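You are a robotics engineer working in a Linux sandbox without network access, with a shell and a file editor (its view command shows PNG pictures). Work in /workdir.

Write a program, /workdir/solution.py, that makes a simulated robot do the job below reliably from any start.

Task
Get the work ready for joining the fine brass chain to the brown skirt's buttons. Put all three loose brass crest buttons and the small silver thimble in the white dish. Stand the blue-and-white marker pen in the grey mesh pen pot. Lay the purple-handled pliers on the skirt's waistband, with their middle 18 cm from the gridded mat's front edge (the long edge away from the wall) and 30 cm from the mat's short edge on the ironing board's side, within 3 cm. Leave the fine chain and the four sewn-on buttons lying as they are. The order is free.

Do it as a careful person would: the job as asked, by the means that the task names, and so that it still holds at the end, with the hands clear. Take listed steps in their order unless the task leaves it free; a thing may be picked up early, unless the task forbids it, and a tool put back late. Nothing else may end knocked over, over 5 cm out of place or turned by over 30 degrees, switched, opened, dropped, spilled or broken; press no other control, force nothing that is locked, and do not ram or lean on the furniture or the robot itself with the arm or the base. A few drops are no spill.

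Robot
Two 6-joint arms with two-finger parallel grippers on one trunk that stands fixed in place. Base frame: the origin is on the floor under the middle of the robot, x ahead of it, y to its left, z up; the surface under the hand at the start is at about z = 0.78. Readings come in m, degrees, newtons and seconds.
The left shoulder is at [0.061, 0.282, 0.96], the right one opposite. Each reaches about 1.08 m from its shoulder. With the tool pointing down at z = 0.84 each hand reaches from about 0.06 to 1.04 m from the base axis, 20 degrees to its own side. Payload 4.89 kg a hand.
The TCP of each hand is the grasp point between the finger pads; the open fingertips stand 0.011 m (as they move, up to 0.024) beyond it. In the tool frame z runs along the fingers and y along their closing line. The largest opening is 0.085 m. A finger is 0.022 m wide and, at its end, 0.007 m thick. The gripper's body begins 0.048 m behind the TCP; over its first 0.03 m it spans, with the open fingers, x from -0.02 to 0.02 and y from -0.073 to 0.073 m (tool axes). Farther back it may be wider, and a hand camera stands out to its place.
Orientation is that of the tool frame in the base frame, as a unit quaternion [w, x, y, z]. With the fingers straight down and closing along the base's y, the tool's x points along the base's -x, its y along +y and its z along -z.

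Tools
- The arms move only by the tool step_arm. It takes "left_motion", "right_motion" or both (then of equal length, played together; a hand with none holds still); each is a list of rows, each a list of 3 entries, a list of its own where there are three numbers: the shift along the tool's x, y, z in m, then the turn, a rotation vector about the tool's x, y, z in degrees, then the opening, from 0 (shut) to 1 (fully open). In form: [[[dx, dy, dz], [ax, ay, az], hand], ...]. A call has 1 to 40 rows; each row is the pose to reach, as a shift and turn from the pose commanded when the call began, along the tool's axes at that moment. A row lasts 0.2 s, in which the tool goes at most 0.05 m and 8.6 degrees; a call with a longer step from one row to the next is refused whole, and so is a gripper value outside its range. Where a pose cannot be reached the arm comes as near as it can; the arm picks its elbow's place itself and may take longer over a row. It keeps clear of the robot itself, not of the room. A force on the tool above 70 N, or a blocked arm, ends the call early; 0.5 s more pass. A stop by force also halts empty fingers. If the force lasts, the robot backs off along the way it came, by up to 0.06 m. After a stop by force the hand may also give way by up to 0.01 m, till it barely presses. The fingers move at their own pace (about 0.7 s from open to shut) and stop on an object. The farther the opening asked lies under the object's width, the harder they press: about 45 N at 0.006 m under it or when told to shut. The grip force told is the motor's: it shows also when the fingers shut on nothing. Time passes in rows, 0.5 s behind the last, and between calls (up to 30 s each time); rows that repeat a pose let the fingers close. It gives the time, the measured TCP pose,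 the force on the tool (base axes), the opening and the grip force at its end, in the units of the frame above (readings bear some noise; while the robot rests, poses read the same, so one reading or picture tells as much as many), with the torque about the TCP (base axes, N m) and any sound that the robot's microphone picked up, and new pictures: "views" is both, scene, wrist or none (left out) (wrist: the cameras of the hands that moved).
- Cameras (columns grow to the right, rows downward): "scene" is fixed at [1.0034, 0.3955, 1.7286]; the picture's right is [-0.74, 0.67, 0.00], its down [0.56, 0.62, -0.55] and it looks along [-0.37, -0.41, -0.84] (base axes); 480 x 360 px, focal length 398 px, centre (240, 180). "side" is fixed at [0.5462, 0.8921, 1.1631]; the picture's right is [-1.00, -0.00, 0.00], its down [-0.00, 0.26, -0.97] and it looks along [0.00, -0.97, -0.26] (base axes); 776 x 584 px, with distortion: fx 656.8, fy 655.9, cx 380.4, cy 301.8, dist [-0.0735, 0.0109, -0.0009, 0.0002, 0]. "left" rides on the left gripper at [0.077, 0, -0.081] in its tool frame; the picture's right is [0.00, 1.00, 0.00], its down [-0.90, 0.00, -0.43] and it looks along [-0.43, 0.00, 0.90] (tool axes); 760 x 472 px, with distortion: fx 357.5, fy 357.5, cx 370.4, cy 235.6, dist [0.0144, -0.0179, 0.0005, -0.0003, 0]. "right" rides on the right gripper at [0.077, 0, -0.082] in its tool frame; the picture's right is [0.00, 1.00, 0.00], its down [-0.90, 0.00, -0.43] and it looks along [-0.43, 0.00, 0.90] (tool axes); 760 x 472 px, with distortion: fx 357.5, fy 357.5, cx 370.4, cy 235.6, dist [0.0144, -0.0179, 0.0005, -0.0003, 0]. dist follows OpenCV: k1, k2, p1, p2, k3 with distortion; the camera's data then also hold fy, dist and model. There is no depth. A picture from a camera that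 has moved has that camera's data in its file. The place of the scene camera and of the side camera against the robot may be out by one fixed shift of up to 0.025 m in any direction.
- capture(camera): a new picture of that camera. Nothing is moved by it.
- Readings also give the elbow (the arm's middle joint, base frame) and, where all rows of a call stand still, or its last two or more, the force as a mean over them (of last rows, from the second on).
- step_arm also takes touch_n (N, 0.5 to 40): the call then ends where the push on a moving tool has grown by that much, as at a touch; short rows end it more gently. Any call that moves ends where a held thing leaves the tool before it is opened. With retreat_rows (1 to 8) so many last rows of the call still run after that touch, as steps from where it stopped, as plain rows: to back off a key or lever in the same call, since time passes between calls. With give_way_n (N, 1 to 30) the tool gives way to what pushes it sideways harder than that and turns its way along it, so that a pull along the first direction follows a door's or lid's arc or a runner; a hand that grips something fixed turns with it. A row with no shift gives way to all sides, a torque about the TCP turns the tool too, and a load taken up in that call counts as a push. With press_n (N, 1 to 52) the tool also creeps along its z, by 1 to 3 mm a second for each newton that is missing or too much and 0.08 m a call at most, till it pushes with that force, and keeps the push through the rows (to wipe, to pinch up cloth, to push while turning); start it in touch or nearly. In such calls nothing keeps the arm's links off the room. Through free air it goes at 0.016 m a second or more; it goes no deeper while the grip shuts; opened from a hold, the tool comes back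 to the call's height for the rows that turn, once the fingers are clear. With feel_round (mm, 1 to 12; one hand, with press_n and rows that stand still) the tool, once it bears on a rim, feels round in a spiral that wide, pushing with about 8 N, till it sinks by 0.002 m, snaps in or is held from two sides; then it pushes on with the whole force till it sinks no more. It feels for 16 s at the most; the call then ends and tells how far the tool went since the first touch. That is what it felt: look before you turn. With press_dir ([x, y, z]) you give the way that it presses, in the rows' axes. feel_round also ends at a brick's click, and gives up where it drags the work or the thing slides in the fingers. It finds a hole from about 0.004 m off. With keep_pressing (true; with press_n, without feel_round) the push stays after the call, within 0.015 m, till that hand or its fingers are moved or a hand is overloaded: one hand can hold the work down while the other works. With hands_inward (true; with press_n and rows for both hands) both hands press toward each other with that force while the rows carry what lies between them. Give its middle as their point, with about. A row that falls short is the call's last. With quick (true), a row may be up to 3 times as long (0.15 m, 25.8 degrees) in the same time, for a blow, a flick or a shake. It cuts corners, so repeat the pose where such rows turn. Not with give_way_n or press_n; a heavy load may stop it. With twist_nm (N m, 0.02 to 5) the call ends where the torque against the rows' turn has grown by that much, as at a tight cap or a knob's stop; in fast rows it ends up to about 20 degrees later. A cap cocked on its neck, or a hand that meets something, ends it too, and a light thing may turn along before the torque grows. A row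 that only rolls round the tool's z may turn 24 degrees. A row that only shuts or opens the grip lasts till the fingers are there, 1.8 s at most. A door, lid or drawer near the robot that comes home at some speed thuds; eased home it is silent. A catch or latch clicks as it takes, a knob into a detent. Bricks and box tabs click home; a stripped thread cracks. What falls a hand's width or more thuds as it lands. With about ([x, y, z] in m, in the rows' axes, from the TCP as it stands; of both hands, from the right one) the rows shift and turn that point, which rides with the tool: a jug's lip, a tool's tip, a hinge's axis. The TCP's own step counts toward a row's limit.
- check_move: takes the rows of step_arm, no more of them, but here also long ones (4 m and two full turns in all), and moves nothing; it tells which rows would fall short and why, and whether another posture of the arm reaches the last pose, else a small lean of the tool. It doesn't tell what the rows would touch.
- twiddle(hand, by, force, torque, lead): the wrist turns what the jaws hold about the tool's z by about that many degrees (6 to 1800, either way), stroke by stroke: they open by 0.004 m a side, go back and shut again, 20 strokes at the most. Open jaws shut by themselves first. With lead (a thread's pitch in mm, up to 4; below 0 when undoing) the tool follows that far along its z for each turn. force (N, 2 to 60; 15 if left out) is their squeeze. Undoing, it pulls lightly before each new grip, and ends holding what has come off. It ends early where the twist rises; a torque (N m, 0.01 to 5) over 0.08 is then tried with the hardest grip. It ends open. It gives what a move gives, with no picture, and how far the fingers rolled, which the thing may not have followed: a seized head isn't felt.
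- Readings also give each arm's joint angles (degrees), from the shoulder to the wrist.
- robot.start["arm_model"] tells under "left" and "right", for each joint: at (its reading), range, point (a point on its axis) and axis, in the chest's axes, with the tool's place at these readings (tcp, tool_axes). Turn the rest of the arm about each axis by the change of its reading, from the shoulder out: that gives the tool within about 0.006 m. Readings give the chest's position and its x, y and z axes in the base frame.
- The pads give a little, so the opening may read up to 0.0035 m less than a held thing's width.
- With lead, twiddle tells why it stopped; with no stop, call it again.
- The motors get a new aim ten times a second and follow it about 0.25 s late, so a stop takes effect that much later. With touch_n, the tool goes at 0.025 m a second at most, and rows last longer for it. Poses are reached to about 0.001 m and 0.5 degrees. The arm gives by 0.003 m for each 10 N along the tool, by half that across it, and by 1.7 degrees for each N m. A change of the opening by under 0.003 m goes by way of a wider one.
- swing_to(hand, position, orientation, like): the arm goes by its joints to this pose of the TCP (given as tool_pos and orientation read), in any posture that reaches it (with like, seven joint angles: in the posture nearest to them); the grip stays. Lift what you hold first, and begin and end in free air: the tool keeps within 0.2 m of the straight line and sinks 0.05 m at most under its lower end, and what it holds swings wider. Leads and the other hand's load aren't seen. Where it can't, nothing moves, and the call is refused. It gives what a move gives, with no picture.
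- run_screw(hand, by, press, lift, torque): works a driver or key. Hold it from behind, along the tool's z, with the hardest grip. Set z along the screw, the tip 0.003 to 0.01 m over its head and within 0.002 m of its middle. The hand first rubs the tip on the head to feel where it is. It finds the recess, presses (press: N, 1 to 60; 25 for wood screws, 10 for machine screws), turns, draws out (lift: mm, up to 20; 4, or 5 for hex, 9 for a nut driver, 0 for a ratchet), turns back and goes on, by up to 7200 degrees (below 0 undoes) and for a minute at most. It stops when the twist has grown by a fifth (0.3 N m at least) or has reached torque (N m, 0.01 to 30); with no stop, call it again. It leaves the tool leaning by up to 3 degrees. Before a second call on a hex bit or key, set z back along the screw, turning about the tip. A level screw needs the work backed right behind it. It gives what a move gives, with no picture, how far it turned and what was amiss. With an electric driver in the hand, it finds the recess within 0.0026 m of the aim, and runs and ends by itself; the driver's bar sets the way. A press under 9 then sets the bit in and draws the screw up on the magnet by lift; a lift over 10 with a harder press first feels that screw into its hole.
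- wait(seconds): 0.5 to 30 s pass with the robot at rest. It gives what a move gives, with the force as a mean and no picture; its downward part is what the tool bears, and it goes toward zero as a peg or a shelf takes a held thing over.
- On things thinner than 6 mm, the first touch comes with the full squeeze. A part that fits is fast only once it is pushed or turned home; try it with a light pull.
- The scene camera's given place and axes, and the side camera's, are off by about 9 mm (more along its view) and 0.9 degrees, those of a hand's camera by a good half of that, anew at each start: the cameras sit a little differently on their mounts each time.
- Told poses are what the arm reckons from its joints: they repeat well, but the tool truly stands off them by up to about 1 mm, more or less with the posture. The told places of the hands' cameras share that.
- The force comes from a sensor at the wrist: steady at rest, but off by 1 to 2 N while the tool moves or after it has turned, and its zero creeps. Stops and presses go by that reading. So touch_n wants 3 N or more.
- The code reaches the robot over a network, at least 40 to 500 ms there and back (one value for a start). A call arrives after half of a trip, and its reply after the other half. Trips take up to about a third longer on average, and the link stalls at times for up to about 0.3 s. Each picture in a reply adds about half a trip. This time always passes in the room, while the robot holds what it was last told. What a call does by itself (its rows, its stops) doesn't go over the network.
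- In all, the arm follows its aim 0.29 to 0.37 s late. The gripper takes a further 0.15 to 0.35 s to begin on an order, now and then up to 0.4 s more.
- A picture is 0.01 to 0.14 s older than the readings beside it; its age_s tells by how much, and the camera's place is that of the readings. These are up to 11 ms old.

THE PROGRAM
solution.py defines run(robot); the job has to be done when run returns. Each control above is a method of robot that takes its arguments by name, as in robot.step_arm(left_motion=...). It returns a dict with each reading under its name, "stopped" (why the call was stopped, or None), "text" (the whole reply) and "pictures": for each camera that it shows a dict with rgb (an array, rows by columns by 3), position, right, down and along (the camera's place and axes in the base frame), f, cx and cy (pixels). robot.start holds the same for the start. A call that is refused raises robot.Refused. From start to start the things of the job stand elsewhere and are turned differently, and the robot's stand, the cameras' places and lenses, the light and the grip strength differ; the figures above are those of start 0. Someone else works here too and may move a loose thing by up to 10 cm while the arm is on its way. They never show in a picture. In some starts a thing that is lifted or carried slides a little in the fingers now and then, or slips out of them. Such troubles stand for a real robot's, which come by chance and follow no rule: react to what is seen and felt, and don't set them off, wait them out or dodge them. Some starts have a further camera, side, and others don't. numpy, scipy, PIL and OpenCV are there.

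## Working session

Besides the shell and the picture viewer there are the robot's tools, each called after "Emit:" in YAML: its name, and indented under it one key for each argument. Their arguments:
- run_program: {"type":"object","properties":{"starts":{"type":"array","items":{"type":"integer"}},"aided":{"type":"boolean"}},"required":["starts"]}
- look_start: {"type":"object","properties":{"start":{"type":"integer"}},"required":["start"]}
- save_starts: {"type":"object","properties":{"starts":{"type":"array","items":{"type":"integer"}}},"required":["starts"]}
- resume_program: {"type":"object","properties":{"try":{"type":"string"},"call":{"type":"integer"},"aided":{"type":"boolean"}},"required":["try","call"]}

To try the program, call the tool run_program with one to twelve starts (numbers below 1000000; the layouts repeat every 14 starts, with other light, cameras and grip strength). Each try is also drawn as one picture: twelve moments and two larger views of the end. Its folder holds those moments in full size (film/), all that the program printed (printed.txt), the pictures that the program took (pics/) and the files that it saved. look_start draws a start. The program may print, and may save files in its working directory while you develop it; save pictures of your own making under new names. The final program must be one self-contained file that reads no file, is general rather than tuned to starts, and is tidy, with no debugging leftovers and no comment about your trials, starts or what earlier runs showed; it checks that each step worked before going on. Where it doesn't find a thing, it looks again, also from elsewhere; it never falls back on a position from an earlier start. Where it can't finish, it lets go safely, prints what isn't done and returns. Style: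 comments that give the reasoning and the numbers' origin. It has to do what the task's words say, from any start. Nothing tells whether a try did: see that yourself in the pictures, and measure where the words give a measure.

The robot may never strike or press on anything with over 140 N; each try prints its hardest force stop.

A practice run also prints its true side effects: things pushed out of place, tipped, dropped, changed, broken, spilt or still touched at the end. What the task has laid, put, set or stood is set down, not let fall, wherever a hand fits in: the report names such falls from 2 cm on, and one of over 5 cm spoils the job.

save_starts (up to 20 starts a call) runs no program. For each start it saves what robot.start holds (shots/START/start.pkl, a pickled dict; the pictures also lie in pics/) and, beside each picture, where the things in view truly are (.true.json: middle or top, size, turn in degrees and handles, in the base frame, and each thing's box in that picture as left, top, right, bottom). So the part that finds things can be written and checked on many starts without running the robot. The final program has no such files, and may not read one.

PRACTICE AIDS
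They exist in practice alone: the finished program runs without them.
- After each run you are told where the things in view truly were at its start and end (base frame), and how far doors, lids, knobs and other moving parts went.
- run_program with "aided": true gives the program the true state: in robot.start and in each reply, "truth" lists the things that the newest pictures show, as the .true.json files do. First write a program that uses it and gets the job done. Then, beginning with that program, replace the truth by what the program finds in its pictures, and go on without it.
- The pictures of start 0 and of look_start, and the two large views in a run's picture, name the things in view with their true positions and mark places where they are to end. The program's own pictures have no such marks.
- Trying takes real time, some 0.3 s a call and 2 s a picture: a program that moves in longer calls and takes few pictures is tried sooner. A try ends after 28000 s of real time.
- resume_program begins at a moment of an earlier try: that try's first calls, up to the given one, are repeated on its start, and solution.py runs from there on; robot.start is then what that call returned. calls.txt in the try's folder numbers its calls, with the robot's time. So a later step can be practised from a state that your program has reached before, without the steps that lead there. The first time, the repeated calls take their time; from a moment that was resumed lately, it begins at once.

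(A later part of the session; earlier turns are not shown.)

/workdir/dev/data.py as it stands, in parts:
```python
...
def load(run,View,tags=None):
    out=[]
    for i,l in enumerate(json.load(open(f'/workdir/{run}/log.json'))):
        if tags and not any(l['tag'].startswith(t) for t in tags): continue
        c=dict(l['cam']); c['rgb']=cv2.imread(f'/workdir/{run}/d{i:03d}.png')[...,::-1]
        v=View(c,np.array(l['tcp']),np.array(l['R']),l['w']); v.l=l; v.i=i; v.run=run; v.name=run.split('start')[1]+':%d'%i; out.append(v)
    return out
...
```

```bash
cd /workdir && sed -n 800,1120p dev/core.py; cat dev/wrap.py; cat mk.sh; ls dev
```

```text
        for _ in range(2):
            ready = self.approach(hand, "button", spot, [grip_at(spot.xy, yaw) for yaw in yaws],
                                  0.034, CARRY)
            if not ready:
                return False
            grip, spot = ready
            if self.aim_trued:
                break
            self.true_aim(hand, spot)
        # Closing in stages lets the pads meet the rim slowly; 5 mm under its 21 mm gives 25 N.
        return hand.take(grip_at(spot.xy, grip.yaw), 0.0011, (0.0255, 0.022, 0.016),
                         (0.0192, 0.024), np.array([[*spot.xy, TABLE + MAT_THICK]]))

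    def take_thimble(self, hand, spot, failures):
        def grip_at(xy, yaw):
            return pose_at(xy, tip_reach(0.04), yaw)

        if self.thimble_tipped:                 # across it, with the fingertips under its middle
            yaws, back_off = [wrap(spot.yaw + turn) for turn in (0, 180, 90, 270)], 0.003
            yaws = sorted(yaws[:2], key=abs) + yaws[2:]
        else:                                   # high enough to pass over buttons in the dish
            liked, back_off = BUTTON_YAWS[failures % len(BUTTON_YAWS)], 0.009
            yaws = sorted(range(-90, 91, 15), key=lambda yaw: abs(yaw - liked))
        ready = self.approach(hand, "thimble", spot, [grip_at(spot.xy, yaw) for yaw in yaws],
                              0.04, 0.035)
        if not ready:
            return False
        grip, spot = ready
        self.thimble_handled = True
        return hand.take(grip_at(spot.xy, grip.yaw), back_off, (0.025, 0.010), (0.012, 0.025),
                         np.array([[*spot.xy, TABLE]]))

    def take_pliers(self, hand, spot, failures):
        """By the neck, where the guards are 25 mm wide and the weight is about in balance."""
        def grip_at(spot, yaw):
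            return pose_at(spot.xy - PLIERS_NECK * heading(spot.yaw), tip_reach(opening), yaw)

        opening = 0.038 if failures % 2 else 0.045
        grips = [grip_at(spot, spot.yaw + turn) for turn in (0, -180, 180)]
        ready = self.approach(hand, "pliers", spot, grips, opening, 0.045)
        if not ready:
            return False
        grip, seen = ready
        outline = np.r_[handles(3), strip(0, 32, 0)] @ [heading(seen.yaw), heading(seen.yaw + 90)]
        # The fingertips reach up to 2.5 mm farther as they close.
        return hand.take(grip_at(seen, grip.yaw + wrap(seen.yaw - spot.yaw)), 0.0025, (0.018,),
                         (0.0205, 0.032), np.c_[seen.xy + outline, np.full(len(outline), TABLE)])

    def take_marker(self, hand, spot, failures):
        """Near its cap if there is room, else near its other end; yaw points to the held end."""
        def grip_at(xy, yaw):
            # The pads hold it 17 mm beyond the TCP; their low corners touch 8 mm under that.
            return pose_at(xy + MARKER_HOLD * heading(yaw), 0.010, yaw, MARKER_LEAN, (0, 0, 0.017))

        grips = [grip_at(spot.xy, spot.yaw + turn) for turn in (0, -360, 360, -180, 180)
                 if abs(spot.yaw + turn) < 220]
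        ready = self.approach(hand, "marker", spot, grips, 0.032 if failures % 2 else 0.04, 0.04)
        if not ready:
            return False
        grip, seen = ready
        yaw = grip.yaw + wrap(seen.yaw - spot.yaw)
        line = seen.xy + np.outer(np.linspace(-MARKER_HALF, MARKER_HALF, 15), heading(yaw))
        return hand.take(grip_at(seen.xy, yaw), 0.0028, (0.0,), (0.012, 0.026),
                         np.c_[line, np.full(len(line), TABLE)])

    # ------------------------------------------------------------ putting things

    def free_spot(self):
        """The direction of a spot on the dish's floor with no button on it, or the roomiest."""
        def room(angle):
            return min([0.021] + [np.linalg.norm(DISH_SPOT * heading(angle) - button)
                                  for button in self.in_dish])

        return max((90, -90, 0, 180, 45, -45, 135, -135), key=room)

    def put_in_dish(self, hand, name):
        """A button is let go 5 mm over the floor: a finger that pressed on the slope would tip
        the light dish. The hand looks outward, which keeps its fingers over the dish's middle."""
        angle = self.free_spot()
        spot = DISH_SPOT * heading(angle)
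        yaw, lean, gap = (np.clip(angle, -90, 90), BUTTON_LEAN, 0.005) if name == "button" \
            else (wrap(angle * 2) / 2, 0, 0.001)
        for _ in range(3):
            if not self.seen["dish"] or not hand.travel(
                    pose_at(self.seen["dish"][0].xy + spot, CARRY, yaw, lean, hand.load.points[0]),
                    self.posts()):
                return False
            before = self.seen["dish"][0]
            dish = self.confirm(hand, "dish", hand.look())
            if dish and np.linalg.norm(dish.xy - before.xy) < 0.008:
                break
        else:
            return False
        if not hand.set_down(pose_at(dish.xy + spot, DISH_FLOOR + gap, yaw, lean,
                                     hand.load.points[0])):
            return False
        if name == "button":
            self.look_in_dish(hand)
        else:
            self.thimble_spot = spot
        return True

    def put_pliers(self, hand, _):
        """Lay them along the waistband, nose to its near end, which keeps the handles off the
        sewn buttons. They travel over the mat's bare front strip, never over the chain."""
        place = self.pliers_place
        ahead, along = heading(place.yaw), heading(place.yaw + 90)
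        nose = hand.axes @ (hand.load.points[-1] * [1, 1, 0])
        yaw = place.yaw + (-90 if nose[:2] @ heading(hand.pose.yaw) > 0 else 90)
        # 6 mm of the 30 that are allowed go toward the band's middle, to have more of them on it.
        end = place.xy + (0.006 - PLIERS_MIDDLE + PLIERS_NECK) * along
        turning = end - 0.11 * ahead
        entry = turning + ((hand.pose.pos[:2] - turning) @ along) * along
        grip = hand.load.pose.pos[2] - TABLE
        stops = [pose_at(end, grip + 0.022, yaw)]
        if np.linalg.norm(hand.pose.pos[:2] - end) > 0.08:
            stops[:0] = [pose_at(entry, grip + 0.016, hand.pose.yaw),
                         pose_at(turning, grip + 0.022, yaw)]
        # The band lies 7 mm high; the fingertips stay just off it, so they can't ruck the cloth.
        return (all(hand.travel(stop, self.posts()) for stop in stops)
                and hand.set_down(pose_at(end, tip_reach(hand.width) + 0.008, yaw)))

    def put_marker(self, hand, _):
        foot = hand.load.points[0] + [0, 0, 0.009] @ tool_axes(*hand.load.pose[1:])
        for _ in range(3):
            if not self.seen["pot"] or hand.dropped:
                return False
            xy = self.seen["pot"][0].xy
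            # The hand that leans back must not crowd its own shoulder, so try yaws to the side.
            for yaw in (0, 30, -30, 60, -60, 90, -90, 120, -120):
                # The marker hangs under the camera, so the pot is looked at from beside it.
                watch = pose_at(xy + 0.04 * heading(yaw) + 0.07 * heading(yaw - 90), 0.22, yaw)
                hang = pose_at(xy, POT_RIM + 0.025, yaw, POT_LEAN, foot)
                if hand.reaches(*hand.route(watch, self.posts()), hang, raised(hang, -0.13)):
                    break
            else:
                return False
            if not hand.travel(watch, self.posts()):
                return False
            pot = self.confirm(hand, "pot", hand.look())
            if not pot or not hand.move(pose_at(pot.xy, POT_RIM + 0.025, yaw, POT_LEAN, foot), 0.025):
                continue
            # Down by touch all the way: the foot must meet the pot's floor, not its rim.
            hand.move(pose_at(pot.xy, -0.008, yaw, POT_LEAN, foot), 0.005, touch=3)
            if (hand.pose.pos + hand.axes @ foot)[2] < TABLE + 0.03:
                self.pot_filled = True
                hand.release(0.08, gap=0.025)
                return True
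            if not hand.dropped:
                hand.move(raised(hand.pose, 0.06), 0.02)
        return False

    def put_back(self, hand):
        """Let go safely: a thing still in the hand is set down where it was taken."""
        if hand.load is not None and not hand.dropped:
            hand.travel(raised(hand.load.pose, 0.03), self.posts())
            hand.set_down(hand.load.pose)
        hand.load = None

    # ------------------------------------------------------------ checking

    def look_in_dish(self, hand):
        """Count the buttons in the dish; gives the view, or None if the dish is gone."""
        for _ in range(2):
            if not self.seen["dish"]:
                break
            view = hand.look_down(self.seen["dish"][0].xy, 0.11, np.clip(hand.pose.yaw, -90, 90),
                                  self.posts())
            dish = self.confirm(hand, "dish", view)
            if dish:
                self.in_dish = [spot.xy - dish.xy
                                for spot in find([view], "button", *window(dish.xy, 0.045))
                                if self.belongs("button", spot)]
                return view
        return None

    def buttons_done(self, hand):
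        return self.look_in_dish(hand) is not None and len(self.in_dish) >= BUTTONS

    def thimble_done(self, hand):
        """However it lies, it is the only thing in the dish that is neither smooth nor brass."""
        view = self.look_in_dish(hand)
        if view is None:
            return False
        res, area = 0.001, window(self.seen["dish"][0].xy, 0.04)
        colour, seen = mosaic([view], *area, 0.010, res)
        x, y = grid(*window((0, 0), 0.04), res)
        bare = seen & (np.hypot(x, y) < 0.036)
        for button in self.in_dish:
            bare &= np.hypot(x - button[0], y - button[1]) > 0.0135
        rough = np.hypot(*edge_field(view.plan(*area, 0.010, res)[0])) > 0.6
        metal = np.float32(bare & rough & (colour[..., 1] < 0.015))
        return cv2.boxFilter(metal, -1, (19, 19)).max() > 0.25

    def pliers_done(self, hand):
        view = hand.look_down(self.pliers_place.xy, 0.18, 0, self.posts())
        found = find([view], "pliers", *window(self.pliers_place.xy, 0.1))
        return bool(found) and self.belongs("pliers", found[0])

    def marker_done(self, hand):
        """Seen from above there is blue in the pot's mouth, and no marker lying beside it."""
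        for yaw in (0, 60):
            if not self.seen["pot"]:
                break
            view = hand.look_down(self.seen["pot"][0].xy + 0.03 * heading(yaw), 0.27, yaw,
                                  self.posts())
            pot = self.confirm(hand, "pot", view)
            if pot:
                colour, seen = mosaic([view], *window(pot.xy, 0.05), POT_RIM, 0.001)
                blue = (paints(colour)["blue"] * seen > 0.6).sum()      # mm2; its end has 300
                if blue > 60 and not find([view], "marker", *window(pot.xy, 0.12)):
                    return True
        return False

    # ------------------------------------------------------------ the steps

    def carry_out(self, hand, name, take, put, done, tries):
        """Take and put things of one kind until a look shows the step done."""
        failures = searches = 0
        for _ in range(tries):
            if not self.seen[name]:
                if done(hand):
                    return True
                if searches == 2:
                    return False
                searches += 1
                self.search_all(hand, name)
            elif take(hand, self.seen[name][0], failures):
                failures, self.seen[name] = 0, self.seen[name][1:]
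                if not put(hand, name):
                    self.put_back(hand)
                    self.search_near(hand, name, hand.pose.pos[:2])
            else:
                failures += 1
                if failures % 5 == 0:           # give the others their turn
                    self.seen[name] = self.seen[name][1:] + self.seen[name][:1]
        return not self.seen[name] and done(hand)

    def has_goal(self, hand, goal):
        """Whether the place that a step needs is known, after a second survey if need be."""
        if goal == "mat":
            self.pliers_place = self.pliers_place or find_pliers_place(hand.survey(self.posts()))
            return self.pliers_place is not None
        if not self.seen[goal]:
            self.search_all(hand, goal)
        return bool(self.seen[goal])

    def run(self, undone):
        """The thimble follows the flat buttons and the marker follows the pliers, so that
        nothing tall is in a hand's way. Each step is checked once more after all the others."""
        steps = [(self.left, "button", "dish", self.take_button, self.put_in_dish,
                  self.buttons_done, 30),
                 (self.left, "thimble", "dish", self.take_thimble, self.put_in_dish,
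                  self.thimble_done, 10),
                 (self.right, "pliers", "mat", self.take_pliers, self.put_pliers,
                  self.pliers_done, 10),
                 (self.right, "marker", "pot", self.take_marker, self.put_marker,
                  self.marker_done, 10)]
        self.survey()
        working = self.left
        for hand, name, goal, *actions in steps + steps[::-1]:
            if hand is not working:
                working.park(self.posts())
                working = hand
            undone.add(name)
            if self.has_goal(hand, goal) and self.carry_out(hand, name, *actions):
                undone.discard(name)
        working.park(self.posts())


STEPS = {"button": "all three loose buttons in the dish", "thimble": "the thimble in the dish",
         "pliers": "the pliers on the waistband", "marker": "the marker in the pen pot"}


def run(robot):
    job, undone = Job(robot), set(STEPS)
    try:
        job.run(undone)
    except robot.Refused as refusal:
        print("The robot refused to go on:", refusal)
        for hand in (job.left, job.right):
            try:
                job.put_back(hand)
                hand.park(job.posts())
            except robot.Refused:
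                print(f"The {hand.side} hand could not be cleared.")
    for name in sorted(undone):
        print("Not done, or not seen to be done:", STEPS[name])
    if not undone:
        print("All done and checked.")


# ======================= development wrapper =======================
import json, sys, traceback, time as _time
_LOG, _KNOWN, _EV, _J = [], {}, open('events.txt', 'w'), {}
_N = {'button': 'spare crest button', 'thimble': 'thimble', 'dish': 'white dish', 'pot': 'pen pot', 'marker': 'fabric marker', 'pliers': 'chain-nose pliers'}
_S = dict(t=0, depth=0, short=[], held=None)
def _ev(*a): print('%6.1f' % _S['t'], '  ' * _S['depth'], *a, file=_EV, flush=True)
def _f(x):
    if isinstance(x, Spot): return 'S(%.4f,%.4f,%.0f|%.2f)' % (*x.xy, x.yaw, x.score)
    if isinstance(x, Pose): return 'P(%.4f,%.4f,%.4f,%.0f,%.0f)' % (*x.pos, x.yaw, x.lean)
    if isinstance(x, Hand): return x.side[0]
    if isinstance(x, View): return 'v%d' % x.i
    if isinstance(x, (list, tuple)): return '[' + ' '.join(map(_f, x[:4])) + ('..' if len(x) > 4 else '') + ']'
    if isinstance(x, np.ndarray): return str(np.round(x, 4)) if x.size < 7 else 'arr'
    if isinstance(x, float): return '%.4g' % x
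    return getattr(x, '__name__', str(x))
def _trace(cls, name):
    old = getattr(cls, name)
    def new(self, *a, **k):
        _ev(name, *map(_f, a)); _S['depth'] += 1
        try: r = old(self, *a, **k)
        finally: _S['depth'] -= 1
        _ev(' ->', name, _f(r), _f(self.seen[a[0]]) if name == 'note' else ('w=%.4f' % self.width if cls is Hand else ''))
        code = {'take': 'g', 'search_near': 'near', 'search_all': 'ALL', 'put_back': 'back'}.get(name) or (name.split('_')[-1][:3] if name.startswith('put_') else name[:3].upper() + '?' if name.endswith('_done') else None)
        if code: _S['short'].append(code + ('' if name.startswith('search') or name == 'put_back' else '+' if r else '-'))
        return r
    new.__name__ = name; setattr(cls, name, new)
for _n in 'note search_near search_all confirm approach true_aim take_button take_thimble take_pliers take_marker put_in_dish put_pliers put_marker put_back look_in_dish buttons_done thimble_done pliers_done marker_done'.split(): _trace(Job, _n)
for _n in 'take set_down release park'.split(): _trace(Hand, _n)
def _watch(truth, tcp=None):
    for n in _N.values():
        T = [t for t in truth if t['name'] == n]
        K = _KNOWN.setdefault(n, [])
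        free = list(range(len(K))); d = lambda a, b: np.linalg.norm(np.subtract(a['centre'], b['centre']))
        for t in sorted(T, key=lambda t: min([d(t, o) for o in K] + [9])):
            if len(K) < (3 if 'button' in n else 1) and (not free or min(d(t, K[i]) for i in free) > .01): K.append(t); continue
            if not free: continue
            i = min(free, key=lambda i: d(t, K[i])); free.remove(i)
            near = tcp is not None and min(np.linalg.norm(tcp - x['centre']) for x in (t, K[i])) < .07
            if d(t, K[i]) > .006 and not (near and _S['held']): _ev('MOVED', n, K[i]['centre'], '->', t['centre'], t.get('yaw'), t.get('tilt'))
            if d(t, K[i]) > .03 and not near and not _S['held']: _S['short'].append('!' + n.split()[-1])
            K[i] = t
_find = find
def find(views, name, lo, hi, strictness=1.0):
    r = _find(views, name, lo, hi, strictness); K = _KNOWN.get(_N.get(name.split()[-1]), [])
    e = lambda s: min([(np.linalg.norm(s.xy - t['centre'][:2]), np.round((s.xy - t['centre'][:2]) * 1000, 1).tolist()) for t in K] + [(9, '')])[1]
    _ev('find', name, _f(views[-1]), len(views), *['%s%s' % (_f(s), e(s)) for s in r[:5]]); return r
_step = Hand.step
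def _step2(self, rows, **o):
    t0 = _time.time(); r = _step(self, rows, **o); _S['t'] = self.state['time']; _S['held'] = self.load is not None
    if r and 'as much as was asked' not in r: _ev('STOP', r[:90], _f(self.pose)); _S['short'].append('STOP(%s)' % r[:22])
    elif r: _ev('touch', _f(self.pose))
    for l in self.state['text'].split('\n'):
        if 'sound' in l.lower(): _ev(l)
    if _time.time() - t0 > 15: _ev('slow call', round(_time.time() - t0))
    if self.state.get('truth'): _watch(self.state['truth'], self.pose.pos)
    return r
Hand.step = _step2
_travel = Hand.travel
def _travel2(self, goal, posts):
    r = _travel(self, goal, posts)
    if not r: _ev('travel failed', _f(goal), _f(self.pose), 'w=%.4f' % self.width); _S['short'].append('drop' if self.dropped else 'SHORT')
    return r
Hand.travel = _travel2
class _Rob:
    def __init__(s, r): s._r = r
    def __getattr__(s, n): return getattr(s._r, n)
    def capture(s, camera): _S['cap'] = s._r.capture(camera=camera); return _S['cap']
_look = Hand.look
def _look2(self):
    v = _look(self); c = _S['cap']; P = c['pictures'][self.side]; v.i = k = len(_LOG); truth = c.get('truth') or []
    _watch(truth, self.pose.pos)
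    tag = '<'.join([f.name for f in traceback.extract_stack()[::-1] if f.name not in ('new', '_look2', '<listcomp>', 'look_down')][:3])
    cv2.imwrite('d%03d.png' % k, P['rgb'][..., ::-1])
    _LOG.append(dict(tag=tag, side=self.side, tcp=self.pose.pos.tolist(), R=self.axes.tolist(), w=self.width, held=self.load is not None, truth=truth,
        mount=None if self.mount is None else self.mount.tolist(), wood=None if self.wood is None else self.wood.tolist(), cam={a: np.asarray(b).tolist() for a, b in P.items() if a not in ('rgb', 'model')}))
    json.dump(_LOG, open('log.json', 'w')); return v
Hand.look = _look2
_run = run
def run(robot):
    _watch(robot.start.get('truth') or [])
    try: _run(_Rob(robot))
    finally: print(*_S['short'], 't=%.0f' % _S['t'])
#!/bin/sh
cd /workdir && cat dev/core.py dev/wrap.py "$@" > solution.py && python -m py_compile solution.py && wc -l solution.py
a_bite.py
base0.py
cal.pkl
cal2.pkl
cand.pkl
collect.py
collect2.py
cols.py
core.py
crops.py
data.py
ids.txt
loop.pkl
t_cal.py
t_calx.py
t_cand.py
t_cand2.py
t_chk.py
t_core.py
t_det.py
t_err.py
t_loop.py
t_pl.py
t_pot.py
t_ring.py
t_sh.py
t_th.py
t_th2.py
v1.py
v1x.py
v2.py
v3.py
vis0.py
wrap.py
x_bite.py
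x_shank.py
```

```bash
cd /workdir && cat dev/x_shank.py; cat dev/t_loop.py; cat dev/data.py; cat mont.py; ls runs; nproc
```

```text
def run(robot):
    robot = _Rob(robot); _watch(robot.start.get('truth') or [])
    job = Job(robot); H = job.left; B = 'spare crest button'
    job.right.park([])
    H.move(pose_at(np.mean([t['centre'][:2] for t in _KNOWN[B]], 0), 0.15, 0)); H.look()
    rng = np.random.default_rng(int(abs(robot.start['left_tool_pos'][0]) * 1e6))
    combos = list(itertools.product((0.0022, 0.0028, 0.0034, 0.0040), (0, 15, 30, 55, 90), (0.0,)))
    out = []
    for n, k in enumerate(rng.permutation(len(combos))):
        up, rel, ask = combos[k]; i = n % 3; T = _KNOWN[B][i]
        if T['tilt'] < 170: continue
        yaw = wrap(2 * (T['yaw'] + rel * rng.choice([-1, 1]) + 15)) / 2 - 15
        pose = pose_at(T['centre'][:2], 0.023, yaw); H.opening = 0.03
        H.move(raised(pose, 0.03)); H.move(raised(pose, 0.012)); H.move(raised(pose, -0.008), 0.003, touch=4); z0 = H.pose.pos[2]
        H.move(raised(H.pose, up)); F = []
        for w in (0.012, 0.006, ask): H.grip(w); F.append((round(H.state['left_contact_force'][2], 1), round((H.pose.pos[2] - z0) * 1000, 1)))
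        w0, f0 = H.width, H.state['left_finger_force']; low = H.pose._replace(pos=np.r_[H.pose.pos[:2], z0 + up])
        top = raised(low, 0.005); H.move(top, 0.004); held = lambda: _KNOWN[B][i]['centre'][2] > 0.7865
        res = 'ok' if held() else 'ride' if w0 < 0.0007 else 'lift'; ws = [H.width]
        for j in range(5 * held()):
            ps = [Pose(top.pos + [0.006 * np.sin(t * 1.3), 0.006 * np.sin(t * 0.9), 0], top.yaw + 12 * np.sin(t * np.pi / 6), 0) for t in range(1, 13)] + [top]
            H.step(H.rows(ps)); ws.append(H.width)
            if not held(): res = 'hold%d' % j; break
        tilt = _KNOWN[B][i]['tilt']
        H.move(raised(low, 0.0005), 0.004); H.release(0.02)
        out.append(dict(up=up, a=rel, ask=ask, res=res, w0=w0, ws=ws, f0=f0, F=F, rel=(yaw - T['yaw']) % 360, yaw=yaw, err=0, bite=0, tilt=tilt, z0=z0, moved=np.subtract(_KNOWN[B][i]['centre'], T['centre']).tolist()))
        json.dump(out, open('bite.json', 'w'))
    print(*[o['res'] for o in out])
import sys; sys.path[:0]=['dev','.']
from core import *; from data import *
D=[]
if not os.path.exists('dev/loop.pkl'):
    for r in sorted(glob.glob('runs/01[89]_start*')):
        for v in load(r,View,['approach','true_aim']):
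            v.correct(np.array(v.l['mount'])); v.wood=np.array(v.l['wood'])
            t=min(true(v,'spare crest button'),key=lambda t:np.linalg.norm(np.subtract(t['centre'],v.l['tcp'])))
            f=find([v],'button',*window(t['centre'][:2],.008))
            if f: D.append((r[-2:],v.plan(*window(f[0].xy,.006),.0068,.0002)[0],t['yaw'],np.degrees(np.arctan2(*(f[0].xy-v.pos[:2])[::-1]))))
    pickle.dump(D,open('dev/loop.pkl','wb'))
D=pickle.load(open('dev/loop.pkl','rb')); print(len(D))
from mont import mont
ims=[]
for s,im,y,a in D[::4][:72]:
    c=cv2.resize(cv2.normalize(im,None,0,255,cv2.NORM_MINMAX)[...,::-1],(120,120),interpolation=cv2.INTER_CUBIC); h=heading(y)[::-1]
    cv2.line(c,np.int32(60+h*40),np.int32(60+h*58),(0,0,255)); ims.append(c)
cv2.imwrite('v/a.png',mont(ims,12))
x,y=grid(*window((0,0),.006),.0002)
for sig in (.001,.0014,.002):
  for blur in (.8,1.5):
   for bias in (0,.15):
    E=[]
    for s,im,t,a in D:
        L=cv2.GaussianBlur(tones(im)[...,2],(0,0),blur); gx,gy=np.gradient(L); w=np.exp(-(x*x+y*y)/2/sig**2)
        z=(w*(gx+1j*gy)**2).sum()/(w*(gx*gx+gy*gy)).sum()+bias*np.exp(2j*np.radians(a))*-1
        E.append(wrap(2*(np.degrees(np.angle(z))/2+90-t))/2)
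    E=np.abs(E); print(sig,blur,bias,'<10 %.2f <18 %.2f <25 %.2f'%tuple((E<k).mean() for k in(10,18,25)))
import json,cv2,numpy as np,glob,pickle,os
RUNS=['runs/009_start1','runs/009_start6']+[f'runs/013_start{s}' for s in (2,3,4,5,7,8,9,10,11,12,13,14)]
def load(run,View,tags=None):
    out=[]
    for i,l in enumerate(json.load(open(f'/workdir/{run}/log.json'))):
        if tags and not any(l['tag'].startswith(t) for t in tags): continue
        c=dict(l['cam']); c['rgb']=cv2.imread(f'/workdir/{run}/d{i:03d}.png')[...,::-1]
        v=View(c,np.array(l['tcp']),np.array(l['R']),l['w']); v.l=l; v.i=i; v.run=run; v.name=run.split('start')[1]+':%d'%i; out.append(v)
    return out
def true(v,name): return [t for t in v.l['truth'] if t['name']==name]
import sys,cv2,numpy as np
def mont(ims,cols,w=None):
    if w: ims=[cv2.resize(i,(w,int(i.shape[0]*w/i.shape[1])),interpolation=cv2.INTER_AREA) for i in ims]
    H=max(i.shape[0] for i in ims);W=max(i.shape[1] for i in ims)
    rows=(len(ims)+cols-1)//cols
    o=np.zeros((rows*H,cols*W,3),np.uint8)
    for k,i in enumerate(ims):
        r,c=divmod(k,cols); o[r*H:r*H+i.shape[0],c*W:c*W+i.shape[1]]=i
    return o
if __name__=='__main__':
    out,cols,w=sys.argv[1],int(sys.argv[2]),int(sys.argv[3])
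    ims=[]
    for f in sys.argv[4:]:
        i=cv2.imread(f); cv2.putText(i,f[-32:],(5,18),0,.55,(0,255,255),1); ims.append(i)
    cv2.imwrite(out,mont(ims,cols,w or None))
002_start0
003_start0
004_start0
005_start0
006_start0
007_start0
008_start0
009_start1
009_start6
010_start1
011_start0
011_start1
011_start10
011_start11
011_start2
011_start3
011_start4
011_start5
011_start6
011_start7
011_start8
011_start9
012_start0
012_start1
012_start10
012_start11
012_start2
012_start3
012_start4
012_start5
012_start6
012_start7
012_start8
012_start9
013_start10
013_start11
013_start12
013_start13
013_start14
013_start2
013_start3
013_start4
013_start5
013_start7
013_start8
013_start9
014_start3
015_start3
016_start3
017_start20
017_start21
018_start22
018_start23
018_start24
018_start25
018_start26
018_start27
018_start28
018_start29
019_start30
019_start31
019_start32
019_start33
019_start34
019_start35
020_start30
020_start31
020_start32
021_start30
021_start31
021_start32
2
```

View /workdir/start0/pics/000_scene.png

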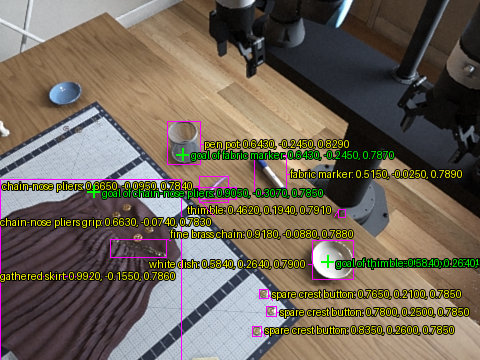

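```bash
cd /workdir && python - <<'E'
import json,glob,numpy as np
for f in sorted(glob.glob('runs/021_*/bite.json')):
    for o in sorted(json.load(open(f)),key=lambda o:(o['a'],o['up'])):
        print(f[9:16],o['a'],o['up'],o['res'],'w0 %.1f'%(o['w0']*1e3),np.round(np.array(o['ws'])*1e3,1).tolist()[-1],'f %.0f'%o['f0'],o['F'],'z0 %.4f'%o['z0'],'tilt',o['tilt'],np.round(np.array(o['moved'])*1e3).tolist())
E
sed -n 1,60p runs/017_start21/events.txt
```

```text
start30 0 0.0022 ok w0 0.8 0.8 f 28 [[2.1, 2.8], [2.7, 3.0], [3.0, 3.1]] z0 0.8060 tilt 180 [-1.0, 0.0, 0.0]
start30 0 0.0028 ok w0 0.8 0.8 f 29 [[-0.1, 2.9], [-0.1, 3.3], [-0.3, 3.5]] z0 0.8058 tilt 180 [1.0, 0.0, 0.0]
start30 0 0.0034 ok w0 0.8 0.8 f 28 [[-0.8, 3.8], [-0.7, 3.8], [-0.5, 3.9]] z0 0.8058 tilt 179 [0.0, 0.0, 0.0]
start30 0 0.004 ok w0 0.8 0.4 f 28 [[-1.1, 3.9], [-0.9, 4.0], [-0.8, 3.9]] z0 0.8060 tilt 180 [0.0, 1.0, 0.0]
start30 15 0.0022 ok w0 1.3 1.3 f 29 [[1.5, 3.0], [1.2, 2.9], [1.7, 3.1]] z0 0.8059 tilt 180 [-4.0, -2.0, 20.0]
start30 15 0.0028 ok w0 1.3 1.3 f 29 [[0.9, 2.9], [1.0, 3.1], [0.8, 3.2]] z0 0.8058 tilt 179 [-1.0, 0.0, 0.0]
start30 15 0.0034 ok w0 1.3 1.3 f 29 [[0.3, 3.0], [0.6, 3.1], [0.6, 3.1]] z0 0.8060 tilt 180 [0.0, 0.0, 0.0]
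start30 15 0.004 ride w0 0.0 0.0 f 26 [[-0.8, 4.0], [-0.4, 4.0], [2.3, 5.2]] z0 0.8059 tilt 180 [0.0, 0.0, 0.0]
start30 30 0.0022 ok w0 1.7 1.3 f 29 [[2.3, 3.1], [0.6, 3.2], [-0.2, 3.3]] z0 0.8060 tilt 179 [0.0, 1.0, 0.0]
start30 30 0.0028 lift w0 1.3 0.0 f 29 [[0.2, 2.9], [0.1, 3.1], [1.9, 3.9]] z0 0.8058 tilt 180 [0.0, 0.0, 0.0]
start30 30 0.0034 ride w0 0.0 0.0 f 26 [[-0.3, 3.1], [0.5, 3.2], [4.3, 5.1]] z0 0.8059 tilt 180 [0.0, 0.0, 0.0]
start30 30 0.004 ride w0 0.0 0.0 f 26 [[-0.6, 3.4], [-0.9, 3.4], [2.7, 5.2]] z0 0.8059 tilt 180 [0.0, -1.0, 0.0]
start30 55 0.0022 ride w0 0.0 0.0 f 29 [[0.6, 3.1], [0.0, 3.2], [4.5, 5.3]] z0 0.8059 tilt 180 [1.0, 2.0, 0.0]
start30 55 0.0028 ride w0 0.0 0.0 f 25 [[-0.2, 3.1], [-0.5, 3.1], [4.5, 5.2]] z0 0.8059 tilt 180 [0.0, 0.0, 0.0]
start30 55 0.0034 ride w0 0.0 0.0 f 29 [[-0.8, 3.2], [-0.4, 3.3], [0.7, 5.7]] z0 0.8058 tilt 180 [0.0, 1.0, 0.0]
start30 55 0.004 ride w0 0.0 0.0 f 29 [[-0.4, 3.6], [-0.2, 3.6], [2.8, 5.5]] z0 0.8058 tilt 180 [2.0, 2.0, 0.0]
start30 90 0.0022 ok w0 3.6 3.6 f 32 [[1.2, 2.7], [2.8, 2.9], [2.6, 3.0]] z0 0.8060 tilt 180 [0.0, 0.0, 0.0]
start30 90 0.0028 ok w0 3.6 3.6 f 32 [[0.0, 3.2], [0.1, 3.3], [-0.5, 3.3]] z0 0.8058 tilt 180 [0.0, 0.0, 0.0]
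start30 90 0.0034 ok w0 3.6 3.6 f 32 [[-0.1, 3.0], [0.0, 3.3], [-0.2, 3.3]] z0 0.8059 tilt 180 [0.0, 1.0, 0.0]
start30 90 0.004 ride w0 0.0 0.0 f 26 [[0.4, 4.5], [-0.3, 4.5], [3.8, 5.3]] z0 0.8058 tilt 180 [1.0, -1.0, 0.0]
start31 0 0.0022 ok w0 0.9 0.9 f 25 [[1.6, 2.8], [2.6, 3.0], [2.7, 3.1]] z0 0.8060 tilt 180 [0.0, 0.0, 0.0]
start31 0 0.0028 ok w0 0.9 0.9 f 26 [[-0.4, 2.8], [0.1, 3.0], [0.2, 3.2]] z0 0.8060 tilt 179 [-1.0, 0.0, 0.0]
start31 0 0.0034 ok w0 0.9 0.9 f 25 [[-0.7, 2.9], [0.4, 3.1], [-0.2, 3.2]] z0 0.8061 tilt 180 [0.0, 1.0, 0.0]
start31 0 0.004 ride w0 0.0 0.0 f 23 [[-0.3, 4.1], [-0.3, 4.1], [2.4, 5.3]] z0 0.8060 tilt 180 [0.0, 0.0, 0.0]
start31 15 0.0022 ok w0 1.2 1.2 f 26 [[2.2, 3.2], [2.6, 3.2], [3.3, 3.3]] z0 0.8060 tilt 180 [0.0, 0.0, 0.0]
start31 15 0.0028 ok w0 1.2 1.2 f 26 [[-0.1, 3.0], [-0.1, 3.2], [1.9, 3.3]] z0 0.8059 tilt 179 [0.0, 0.0, 0.0]
start31 15 0.0034 ok w0 1.2 1.2 f 26 [[-0.5, 3.1], [-0.6, 3.1], [-0.9, 3.2]] z0 0.8059 tilt 180 [0.0, 0.0, 0.0]
start31 15 0.004 ride w0 0.0 0.0 f 23 [[-0.9, 4.0], [-0.8, 4.1], [1.3, 5.3]] z0 0.8059 tilt 180 [0.0, 0.0, 0.0]
start31 30 0.0022 ok w0 12.3 12.3 f 33 [[1.7, 3.3], [3.5, 3.7], [4.1, 3.7]] z0 0.8062 tilt 165 [0.0, -3.0, 0.0]
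start31 30 0.0028 ride w0 0.0 0.0 f 23 [[-0.1, 3.0], [0.1, 3.2], [4.0, 5.1]] z0 0.8060 tilt 180 [0.0, 0.0, 0.0]
start31 30 0.0034 ok w0 1.2 1.2 f 26 [[-0.4, 2.9], [0.0, 3.0], [0.0, 3.3]] z0 0.8060 tilt 178 [1.0, -1.0, 0.0]
start31 30 0.004 ride w0 0.0 0.0 f 23 [[-0.9, 4.0], [-0.6, 4.0], [3.0, 5.4]] z0 0.8060 tilt 180 [0.0, 0.0, 0.0]
start31 55 0.0022 lift w0 3.3 0.0 f 28 [[2.7, 3.1], [2.7, 3.1], [3.3, 3.2]] z0 0.8060 tilt 180 [1.0, 0.0, 0.0]
start31 55 0.0028 ride w0 0.0 0.0 f 23 [[0.2, 2.1], [0.1, 2.3], [4.3, 4.5]] z0 0.8067 tilt 180 [0.0, 0.0, 0.0]
start31 55 0.0034 ride w0 0.0 0.0 f 23 [[-1.0, 3.1], [-1.3, 3.2], [3.2, 5.4]] z0 0.8058 tilt 180 [0.0, 0.0, 0.0]
start31 55 0.004 ride w0 0.0 0.0 f 23 [[-0.7, 4.1], [-1.2, 4.1], [2.0, 5.2]] z0 0.8060 tilt 180 [0.0, 0.0, 0.0]
start31 90 0.0022 ok w0 3.6 3.6 f 29 [[1.3, 2.7], [2.3, 2.9], [2.6, 3.2]] z0 0.8060 tilt 179 [1.0, 0.0, 0.0]
start31 90 0.0028 ok w0 3.6 3.6 f 29 [[-0.6, 2.8], [-0.6, 3.0], [-0.6, 3.1]] z0 0.8061 tilt 180 [0.0, 1.0, 0.0]
start31 90 0.0034 hold4 w0 3.6 0.0 f 29 [[-1.8, 3.1], [-2.0, 3.2], [-1.7, 3.3]] z0 0.8059 tilt 180 [10.0, 10.0, 0.0]
start31 90 0.004 ride w0 0.0 0.0 f 24 [[-1.0, 3.7], [-0.8, 3.6], [0.8, 4.1]] z0 0.8073 tilt 180 [0.0, 0.0, 0.0]
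start32 0 0.0022 ok w0 0.8 0.8 f 34 [[2.1, 2.7], [3.4, 2.9], [2.4, 3.1]] z0 0.8057 tilt 180 [1.0, 0.0, 0.0]
start32 0 0.0028 ok w0 0.8 0.8 f 35 [[-0.7, 3.2], [-1.0, 3.2], [-0.5, 3.2]] z0 0.8056 tilt 180 [0.0, 0.0, 0.0]
start32 0 0.0034 ok w0 0.8 0.8 f 34 [[-0.4, 3.2], [-0.6, 3.2], [-0.2, 3.3]] z0 0.8058 tilt 177 [0.0, 0.0, 0.0]
start32 0 0.004 ride w0 0.0 0.0 f 32 [[0.5, 4.3], [0.5, 4.3], [2.8, 5.4]] z0 0.8055 tilt 180 [0.0, 0.0, 0.0]
start32 15 0.0022 ok w0 11.6 11.6 f 37 [[2.8, 3.0], [5.1, 4.2], [4.3, 4.2]] z0 0.8056 tilt 164 [1.0, -2.0, 0.0]
start32 15 0.0028 ok w0 1.2 1.2 f 35 [[-0.9, 2.9], [-1.2, 3.1], [0.9, 3.1]] z0 0.8057 tilt 180 [0.0, 0.0, 0.0]
start32 15 0.0034 ok w0 1.2 1.2 f 34 [[-0.3, 3.0], [-0.2, 3.1], [0.0, 3.2]] z0 0.8057 tilt 180 [0.0, 0.0, 0.0]
start32 15 0.004 ride w0 0.0 0.0 f 32 [[0.4, 4.1], [0.5, 4.1], [2.9, 5.3]] z0 0.8055 tilt 180 [0.0, 0.0, 0.0]
start32 30 0.0022 ok w0 1.2 1.2 f 35 [[2.6, 3.1], [2.2, 3.1], [2.8, 3.2]] z0 0.8056 tilt 180 [2.0, -2.0, 0.0]
start32 30 0.0028 lift w0 1.2 0.0 f 34 [[0.2, 3.0], [0.5, 3.2], [2.7, 3.8]] z0 0.8057 tilt 180 [0.0, 0.0, 0.0]
start32 30 0.0034 ok w0 1.2 1.2 f 35 [[-0.5, 3.2], [-0.4, 3.2], [-0.1, 3.3]] z0 0.8055 tilt 180 [0.0, 0.0, 0.0]
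start32 30 0.004 ride w0 0.0 0.0 f 34 [[0.2, 4.2], [0.2, 4.2], [3.9, 5.2]] z0 0.8057 tilt 180 [1.0, 0.0, 0.0]
start32 55 0.0022 lift w0 3.2 0.0 f 37 [[2.2, 3.1], [2.4, 3.1], [2.3, 3.3]] z0 0.8056 tilt 180 [0.0, -1.0, 0.0]
start32 55 0.0028 ride w0 0.0 0.0 f 32 [[-0.4, 3.1], [-0.4, 3.3], [6.1, 5.2]] z0 0.8055 tilt 180 [1.0, -1.0, 0.0]
start32 55 0.0034 ride w0 0.0 0.0 f 25 [[0.1, 3.0], [0.5, 3.0], [4.6, 5.2]] z0 0.8057 tilt 180 [-4.0, -2.0, 0.0]
start32 55 0.004 ride w0 0.0 0.0 f 30 [[-0.1, 4.4], [-0.1, 4.4], [2.6, 5.4]] z0 0.8055 tilt 180 [3.0, 0.0, 0.0]
start32 90 0.0022 ok w0 3.6 3.6 f 38 [[1.3, 2.5], [2.5, 2.7], [2.1, 2.8]] z0 0.8059 tilt 180 [1.0, -3.0, 21.0]
start32 90 0.0028 ok w0 3.6 3.6 f 38 [[0.3, 3.0], [0.7, 3.2], [0.6, 3.3]] z0 0.8056 tilt 180 [0.0, 0.0, 0.0]
start32 90 0.0034 ok w0 3.6 3.6 f 38 [[0.0, 3.2], [-0.4, 3.3], [0.1, 3.4]] z0 0.8057 tilt 180 [0.0, 0.0, 0.0]
start32 90 0.004 ride w0 0.0 0.0 f 32 [[0.4, 3.9], [-0.5, 3.9], [3.0, 5.3]] z0 0.8057 tilt 180 [-2.0, -1.0, 0.0]
   0.0  park []
   4.1   -> park None w=0.0851
   4.1  search_all r pot pliers marker
  35.1    note pot [v0 v1 v2 v3..] [ 0.39 -0.7 ] [0.97 0.28]
  35.1      find pot v6 7 S(0.5140,-0.3756,0|0.77)[1.0, -0.6]
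  35.1     -> note None [S(0.5140,-0.3756,0|0.77)]
  35.1    note pliers [v0 v1 v2 v3..] [ 0.39 -0.7 ] [0.97 0.28]
  35.1      find pliers v6 7 S(0.6250,-0.0150,-10|0.82)[22.0, 3.0]
  35.1     -> note None [S(0.6250,-0.0150,-10|0.82)]
  35.1    note marker [v0 v1 v2 v3..] [ 0.39 -0.7 ] [0.97 0.28]
  35.1      find marker v6 7 S(0.4740,0.0570,163|0.91)[2.0, 0.0]
  35.1     -> note None [S(0.4740,0.0570,163|0.91)]
  35.1   -> search_all [v0 v1 v2 v3..] 
  35.1  park []
  53.3   -> park None w=0.0851
  53.3  search_all l dish button thimble
  83.1    note dish [v7 v8 v9 v10..] [ 0.39 -0.25] [0.97 0.7 ]
  83.1      find dish v13 7 S(0.5313,0.4072,0|0.92)[-0.7, -0.8]
  83.1     -> note None [S(0.5313,0.4072,0|0.92)]
  83.1    note button [v7 v8 v9 v10..] [ 0.39 -0.25] [0.97 0.7 ]
  83.1      find button v13 7 S(0.7306,0.2490,0|0.61)[0.6, -1.0] S(0.7155,0.2089,0|0.60)[0.5, -1.1] S(0.7859,0.2589,0|0.59)[0.9, -1.1]
  83.1     -> note None [S(0.7306,0.2490,0|0.61) S(0.7155,0.2089,0|0.60) S(0.7859,0.2589,0|0.59)]
  83.1    note thimble [v7 v8 v9 v10..] [ 0.39 -0.25] [0.97 0.7 ]
  83.1      find thimble v13 7 S(0.5308,0.4947,0|0.56)[-0.2, -1.3]
  83.1     -> note None [S(0.5308,0.4947,0|0.56)]
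  83.1   -> search_all [v7 v8 v9 v10..] 
  83.1  take_button l S(0.7306,0.2490,0|0.61) 0
  83.1    approach l button S(0.7306,0.2490,0|0.61) [P(0.7247,0.2490,0.8055,0,10) P(0.7248,0.2502,0.8055,-11,10) P(0.7248,0.2478,0.8055,11,10) P(0.7251,0.2513,0.8055,-22,10)..] 0.034 0.03
 114.1      find button v14 1 S(0.7307,0.2493,0|0.54)[0.7, -0.7]
 114.1     -> approach [P(0.7264,0.2532,0.8055,-45,10) S(0.7307,0.2493,0|0.54)] 
 114.1    true_aim l S(0.7307,0.2493,0|0.54)
 117.8      find button v15 1 S(0.7299,0.2487,0|0.46)[-0.1, -1.3]
 124.0      find button v16 1 S(0.7307,0.2495,0|0.55)[0.7, -0.5]
 127.7      find button v17 1 S(0.7302,0.2491,0|0.52)[0.2, -0.9]
 127.7     -> true_aim None 
 127.7    approach l button S(0.7307,0.2493,0|0.54) [P(0.7247,0.2493,0.8055,0,10) P(0.7248,0.2505,0.8055,-11,10) P(0.7248,0.2481,0.8055,11,10) P(0.7251,0.2516,0.8055,-22,10)..] 0.034 0.03
 129.0      find button v18 1 S(0.7304,0.2498,0|0.53)[0.4, -0.2]
 129.0     -> approach [P(0.7264,0.2535,0.8055,-45,10) S(0.7304,0.2498,0|0.53)] 
 129.0    take P(0.7262,0.2540,0.8055,-45,10) 0.0011 [0.0255 0.022 0.016] [0.0192 0.024] [[0.7304 0.2498 0.782 ]]
 132.3      touch P(0.7261,0.2541,0.8073,-45,10)
 140.7     -> take False w=0.0340
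 140.7   -> take_button False 
 140.7  take_button l S(0.7304,0.2498,0|0.53) 1
 140.7    approach l button S(0.7304,0.2498,0|0.53) [P(0.7254,0.2531,0.8055,-34,10) P(0.7262,0.2540,0.8055,-45,10) P(0.7249,0.2520,0.8055,-22,10) P(0.7271,0.2547,0.8055,-56,10)..] 0.034 0.03
 142.7      find button v19 1 S(0.7291,0.2482,0|0.54)[0.1, -0.8]
 142.7     -> approach [P(0.7262,0.2540,0.8055,-45,10) S(0.7291,0.2482,0|0.54)] 
 142.7    take P(0.7249,0.2524,0.8055,-45,10) 0.0011 [0.0255 0.022 0.016] [0.0192 0.024] [[0.7291 0.2482 0.782 ]]
 146.2      touch P(0.7250,0.2523,0.8073,-45,10)
 151.4      STOP stopped in row 1 (left hand): the held thing left the tool; the commanded pose is now the  P(0.7255,0.2526,0.8102,-45,10)
 153.7     -> take False w=0.0340
 153.7   -> take_button False 
 153.7  take_button l S(0.7291,0.2482,0|0.54) 2
 153.7    approach l button S(0.7291,0.2482,0|0.54) [P(0.7246,0.2452,0.8055,34,10) P(0.7253,0.2443,0.8055,45,10) P(0.7241,0.2461,0.8055,22,10) P(0.7261,0.2436,0.8055,56,10)..] 0.034 0.03
 158.9      find button v20 1 S(0.7261,0.2457,0|0.56)[0.1, -0.3]
 158.9     -> approach [P(0.7253,0.2443,0.8055,45,10) S(0.7261,0.2457,0|0.56)] 
 158.9    take P(0.7222,0.2418,0.8055,45,10) 0.0011 [0.0255 0.022 0.016] [0.0192 0.024] [[0.7261 0.2457 0.782 ]]
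 162.4      touch P(0.7224,0.2415,0.8073,45,10)
 168.7     -> take True w=0.0207
 168.7   -> take_button True 
 168.7  put_in_dish l button
```

```bash
cd /workdir && python - <<'E'
import json,glob,numpy as np
for f in sorted(glob.glob('runs/021_*/bite.json')):
    O=json.load(open(f))
    for k,o in enumerate(O):
        if o['moved'][2]>.005: print(f,k,o)
E
grep -n -B6 -A8 MOVED runs/021_start30/events.txt | head -80; grep -n -B6 -A8 MOVED runs/021_start32/events.txt | head -60; ls runs/021_start30 | head -20; cat runs/021_start30/printed.txt | tail -5
```

```text
runs/021_start30/bite.json 15 {'up': 0.0022, 'a': 15, 'ask': 0.0, 'res': 'ok', 'w0': 0.0013, 'ws': [0.0013, 0.0013, 0.0013, 0.0013, 0.0013, 0.0013], 'f0': 29.3, 'F': [[1.5, 3.0], [1.2, 2.9], [1.7, 3.1]], 'rel': 345.0, 'yaw': -70.0, 'err': 0, 'bite': 0, 'tilt': 180, 'z0': 0.8059, 'moved': [-0.0040000000000000036, -0.0020000000000000018, 0.020000000000000018]}
runs/021_start32/bite.json 3 {'up': 0.0022, 'a': 90, 'ask': 0.0, 'res': 'ok', 'w0': 0.0036, 'ws': [0.0036, 0.0036, 0.0036, 0.0036, 0.0036, 0.0036], 'f0': 38.0, 'F': [[1.3, 2.5], [2.5, 2.7], [2.1, 2.8]], 'rel': 90.0, 'yaw': 24.0, 'err': 0, 'bite': 0, 'tilt': 180, 'z0': 0.8059, 'moved': [0.0010000000000000009, -0.0030000000000000027, 0.02100000000000002]}
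29- 241.1  release 0.02
30- 244.8   -> release None w=0.0080
31- 251.1  touch P(0.8346,0.2598,0.8060,-59,-0)
32- 276.3  release 0.02
33- 279.7   -> release None w=0.0107
34- 284.7  touch P(0.7814,0.2500,0.8060,-76,0)
35: 292.0  MOVED spare crest button [0.781, 0.25, 0.785] -> [0.782, 0.25, 0.791] -62.0 180
36- 310.7  release 0.02
37- 314.0   -> release None w=0.0080
38- 319.5  touch P(0.7640,0.2120,0.8059,-40,-0)
39: 325.9  MOVED spare crest button [0.764, 0.212, 0.785] -> [0.764, 0.212, 0.791] 50.0 180
40- 344.5  release 0.02
41- 347.7   -> release None w=0.0107
42- 352.7  touch P(0.8349,0.2601,0.8059,-23,0)
43- 355.4  STOP stopped in row 1 (left hand): the held thing left the tool; the commanded pose is now the  P(0.8351,0.2602,0.8090,-23,-0)
44- 361.2  release 0.02
45- 364.9   -> release None w=0.0080
46- 369.4  touch P(0.7811,0.2502,0.8059,-33,0)
47- 376.0  STOP stopped in row 2 (left hand): the held thing left the tool; the commanded pose is now the  P(0.7811,0.2502,0.8121,-33,-0)
--
52- 417.4   -> release None w=0.0080
53- 425.7  touch P(0.8359,0.2621,0.8058,-64,0)
54- 451.0  release 0.02
55- 454.2   -> release None w=0.0107
56- 459.3  touch P(0.7810,0.2497,0.8059,-70,-0)
57- 484.4  release 0.02
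58: 487.6    MOVED spare crest button [0.781, 0.25, 0.785] -> [0.777, 0.248, 0.805] -58.0 173
59- 487.6   -> release None w=0.0107
60: 493.6  MOVED spare crest button [0.777, 0.248, 0.805] -> [0.778, 0.249, 0.785] -57.0 180
61- 496.9  touch P(0.7645,0.2126,0.8059,65,0)
62- 503.8  STOP stopped in row 2 (left hand): the held thing left the tool; the commanded pose is now the  P(0.7635,0.2125,0.8115,65,0)
63- 506.3  release 0.02
64- 510.4   -> release None w=0.0080
65- 518.1  touch P(0.8358,0.2619,0.8058,-29,0)
66- 526.0  release 0.02
67- 529.2   -> release None w=0.0080
68- 537.1  touch P(0.7781,0.2495,0.8059,68,0)
9-  48.5   -> release None w=0.0076
10-  54.7  touch P(0.8349,0.2603,0.8056,15,0)
11-  82.3  release 0.02
12-  85.8   -> release None w=0.0188
13-  91.3  touch P(0.7810,0.2491,0.8059,24,0)
14- 118.2  release 0.02
15: 121.8    MOVED spare crest button [0.781, 0.249, 0.785] -> [0.782, 0.246, 0.806] -67.0 164
16- 121.8   -> release None w=0.0132
17: 127.1  MOVED spare crest button [0.782, 0.246, 0.806] -> [0.778, 0.256, 0.785] -67.0 180
18- 130.7  touch P(0.7650,0.2101,0.8055,-84,-0)
19- 139.9  release 0.02
20- 143.2   -> release None w=0.0080
21- 151.5  touch P(0.8354,0.2578,0.8055,-3,0)
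22- 179.4  release 0.02
23- 182.8   -> release None w=0.0080
24- 190.0  touch P(0.7785,0.2563,0.8056,-67,0)
25- 217.5  release 0.02
bite.json
calls.txt
d000.png
events.txt
film
film.png
log.json
pics
printed.txt
solution.py
ride ok ok lift ok ok ok ride ok ok ok ride ride ok ok ok ride ride ride ride
```

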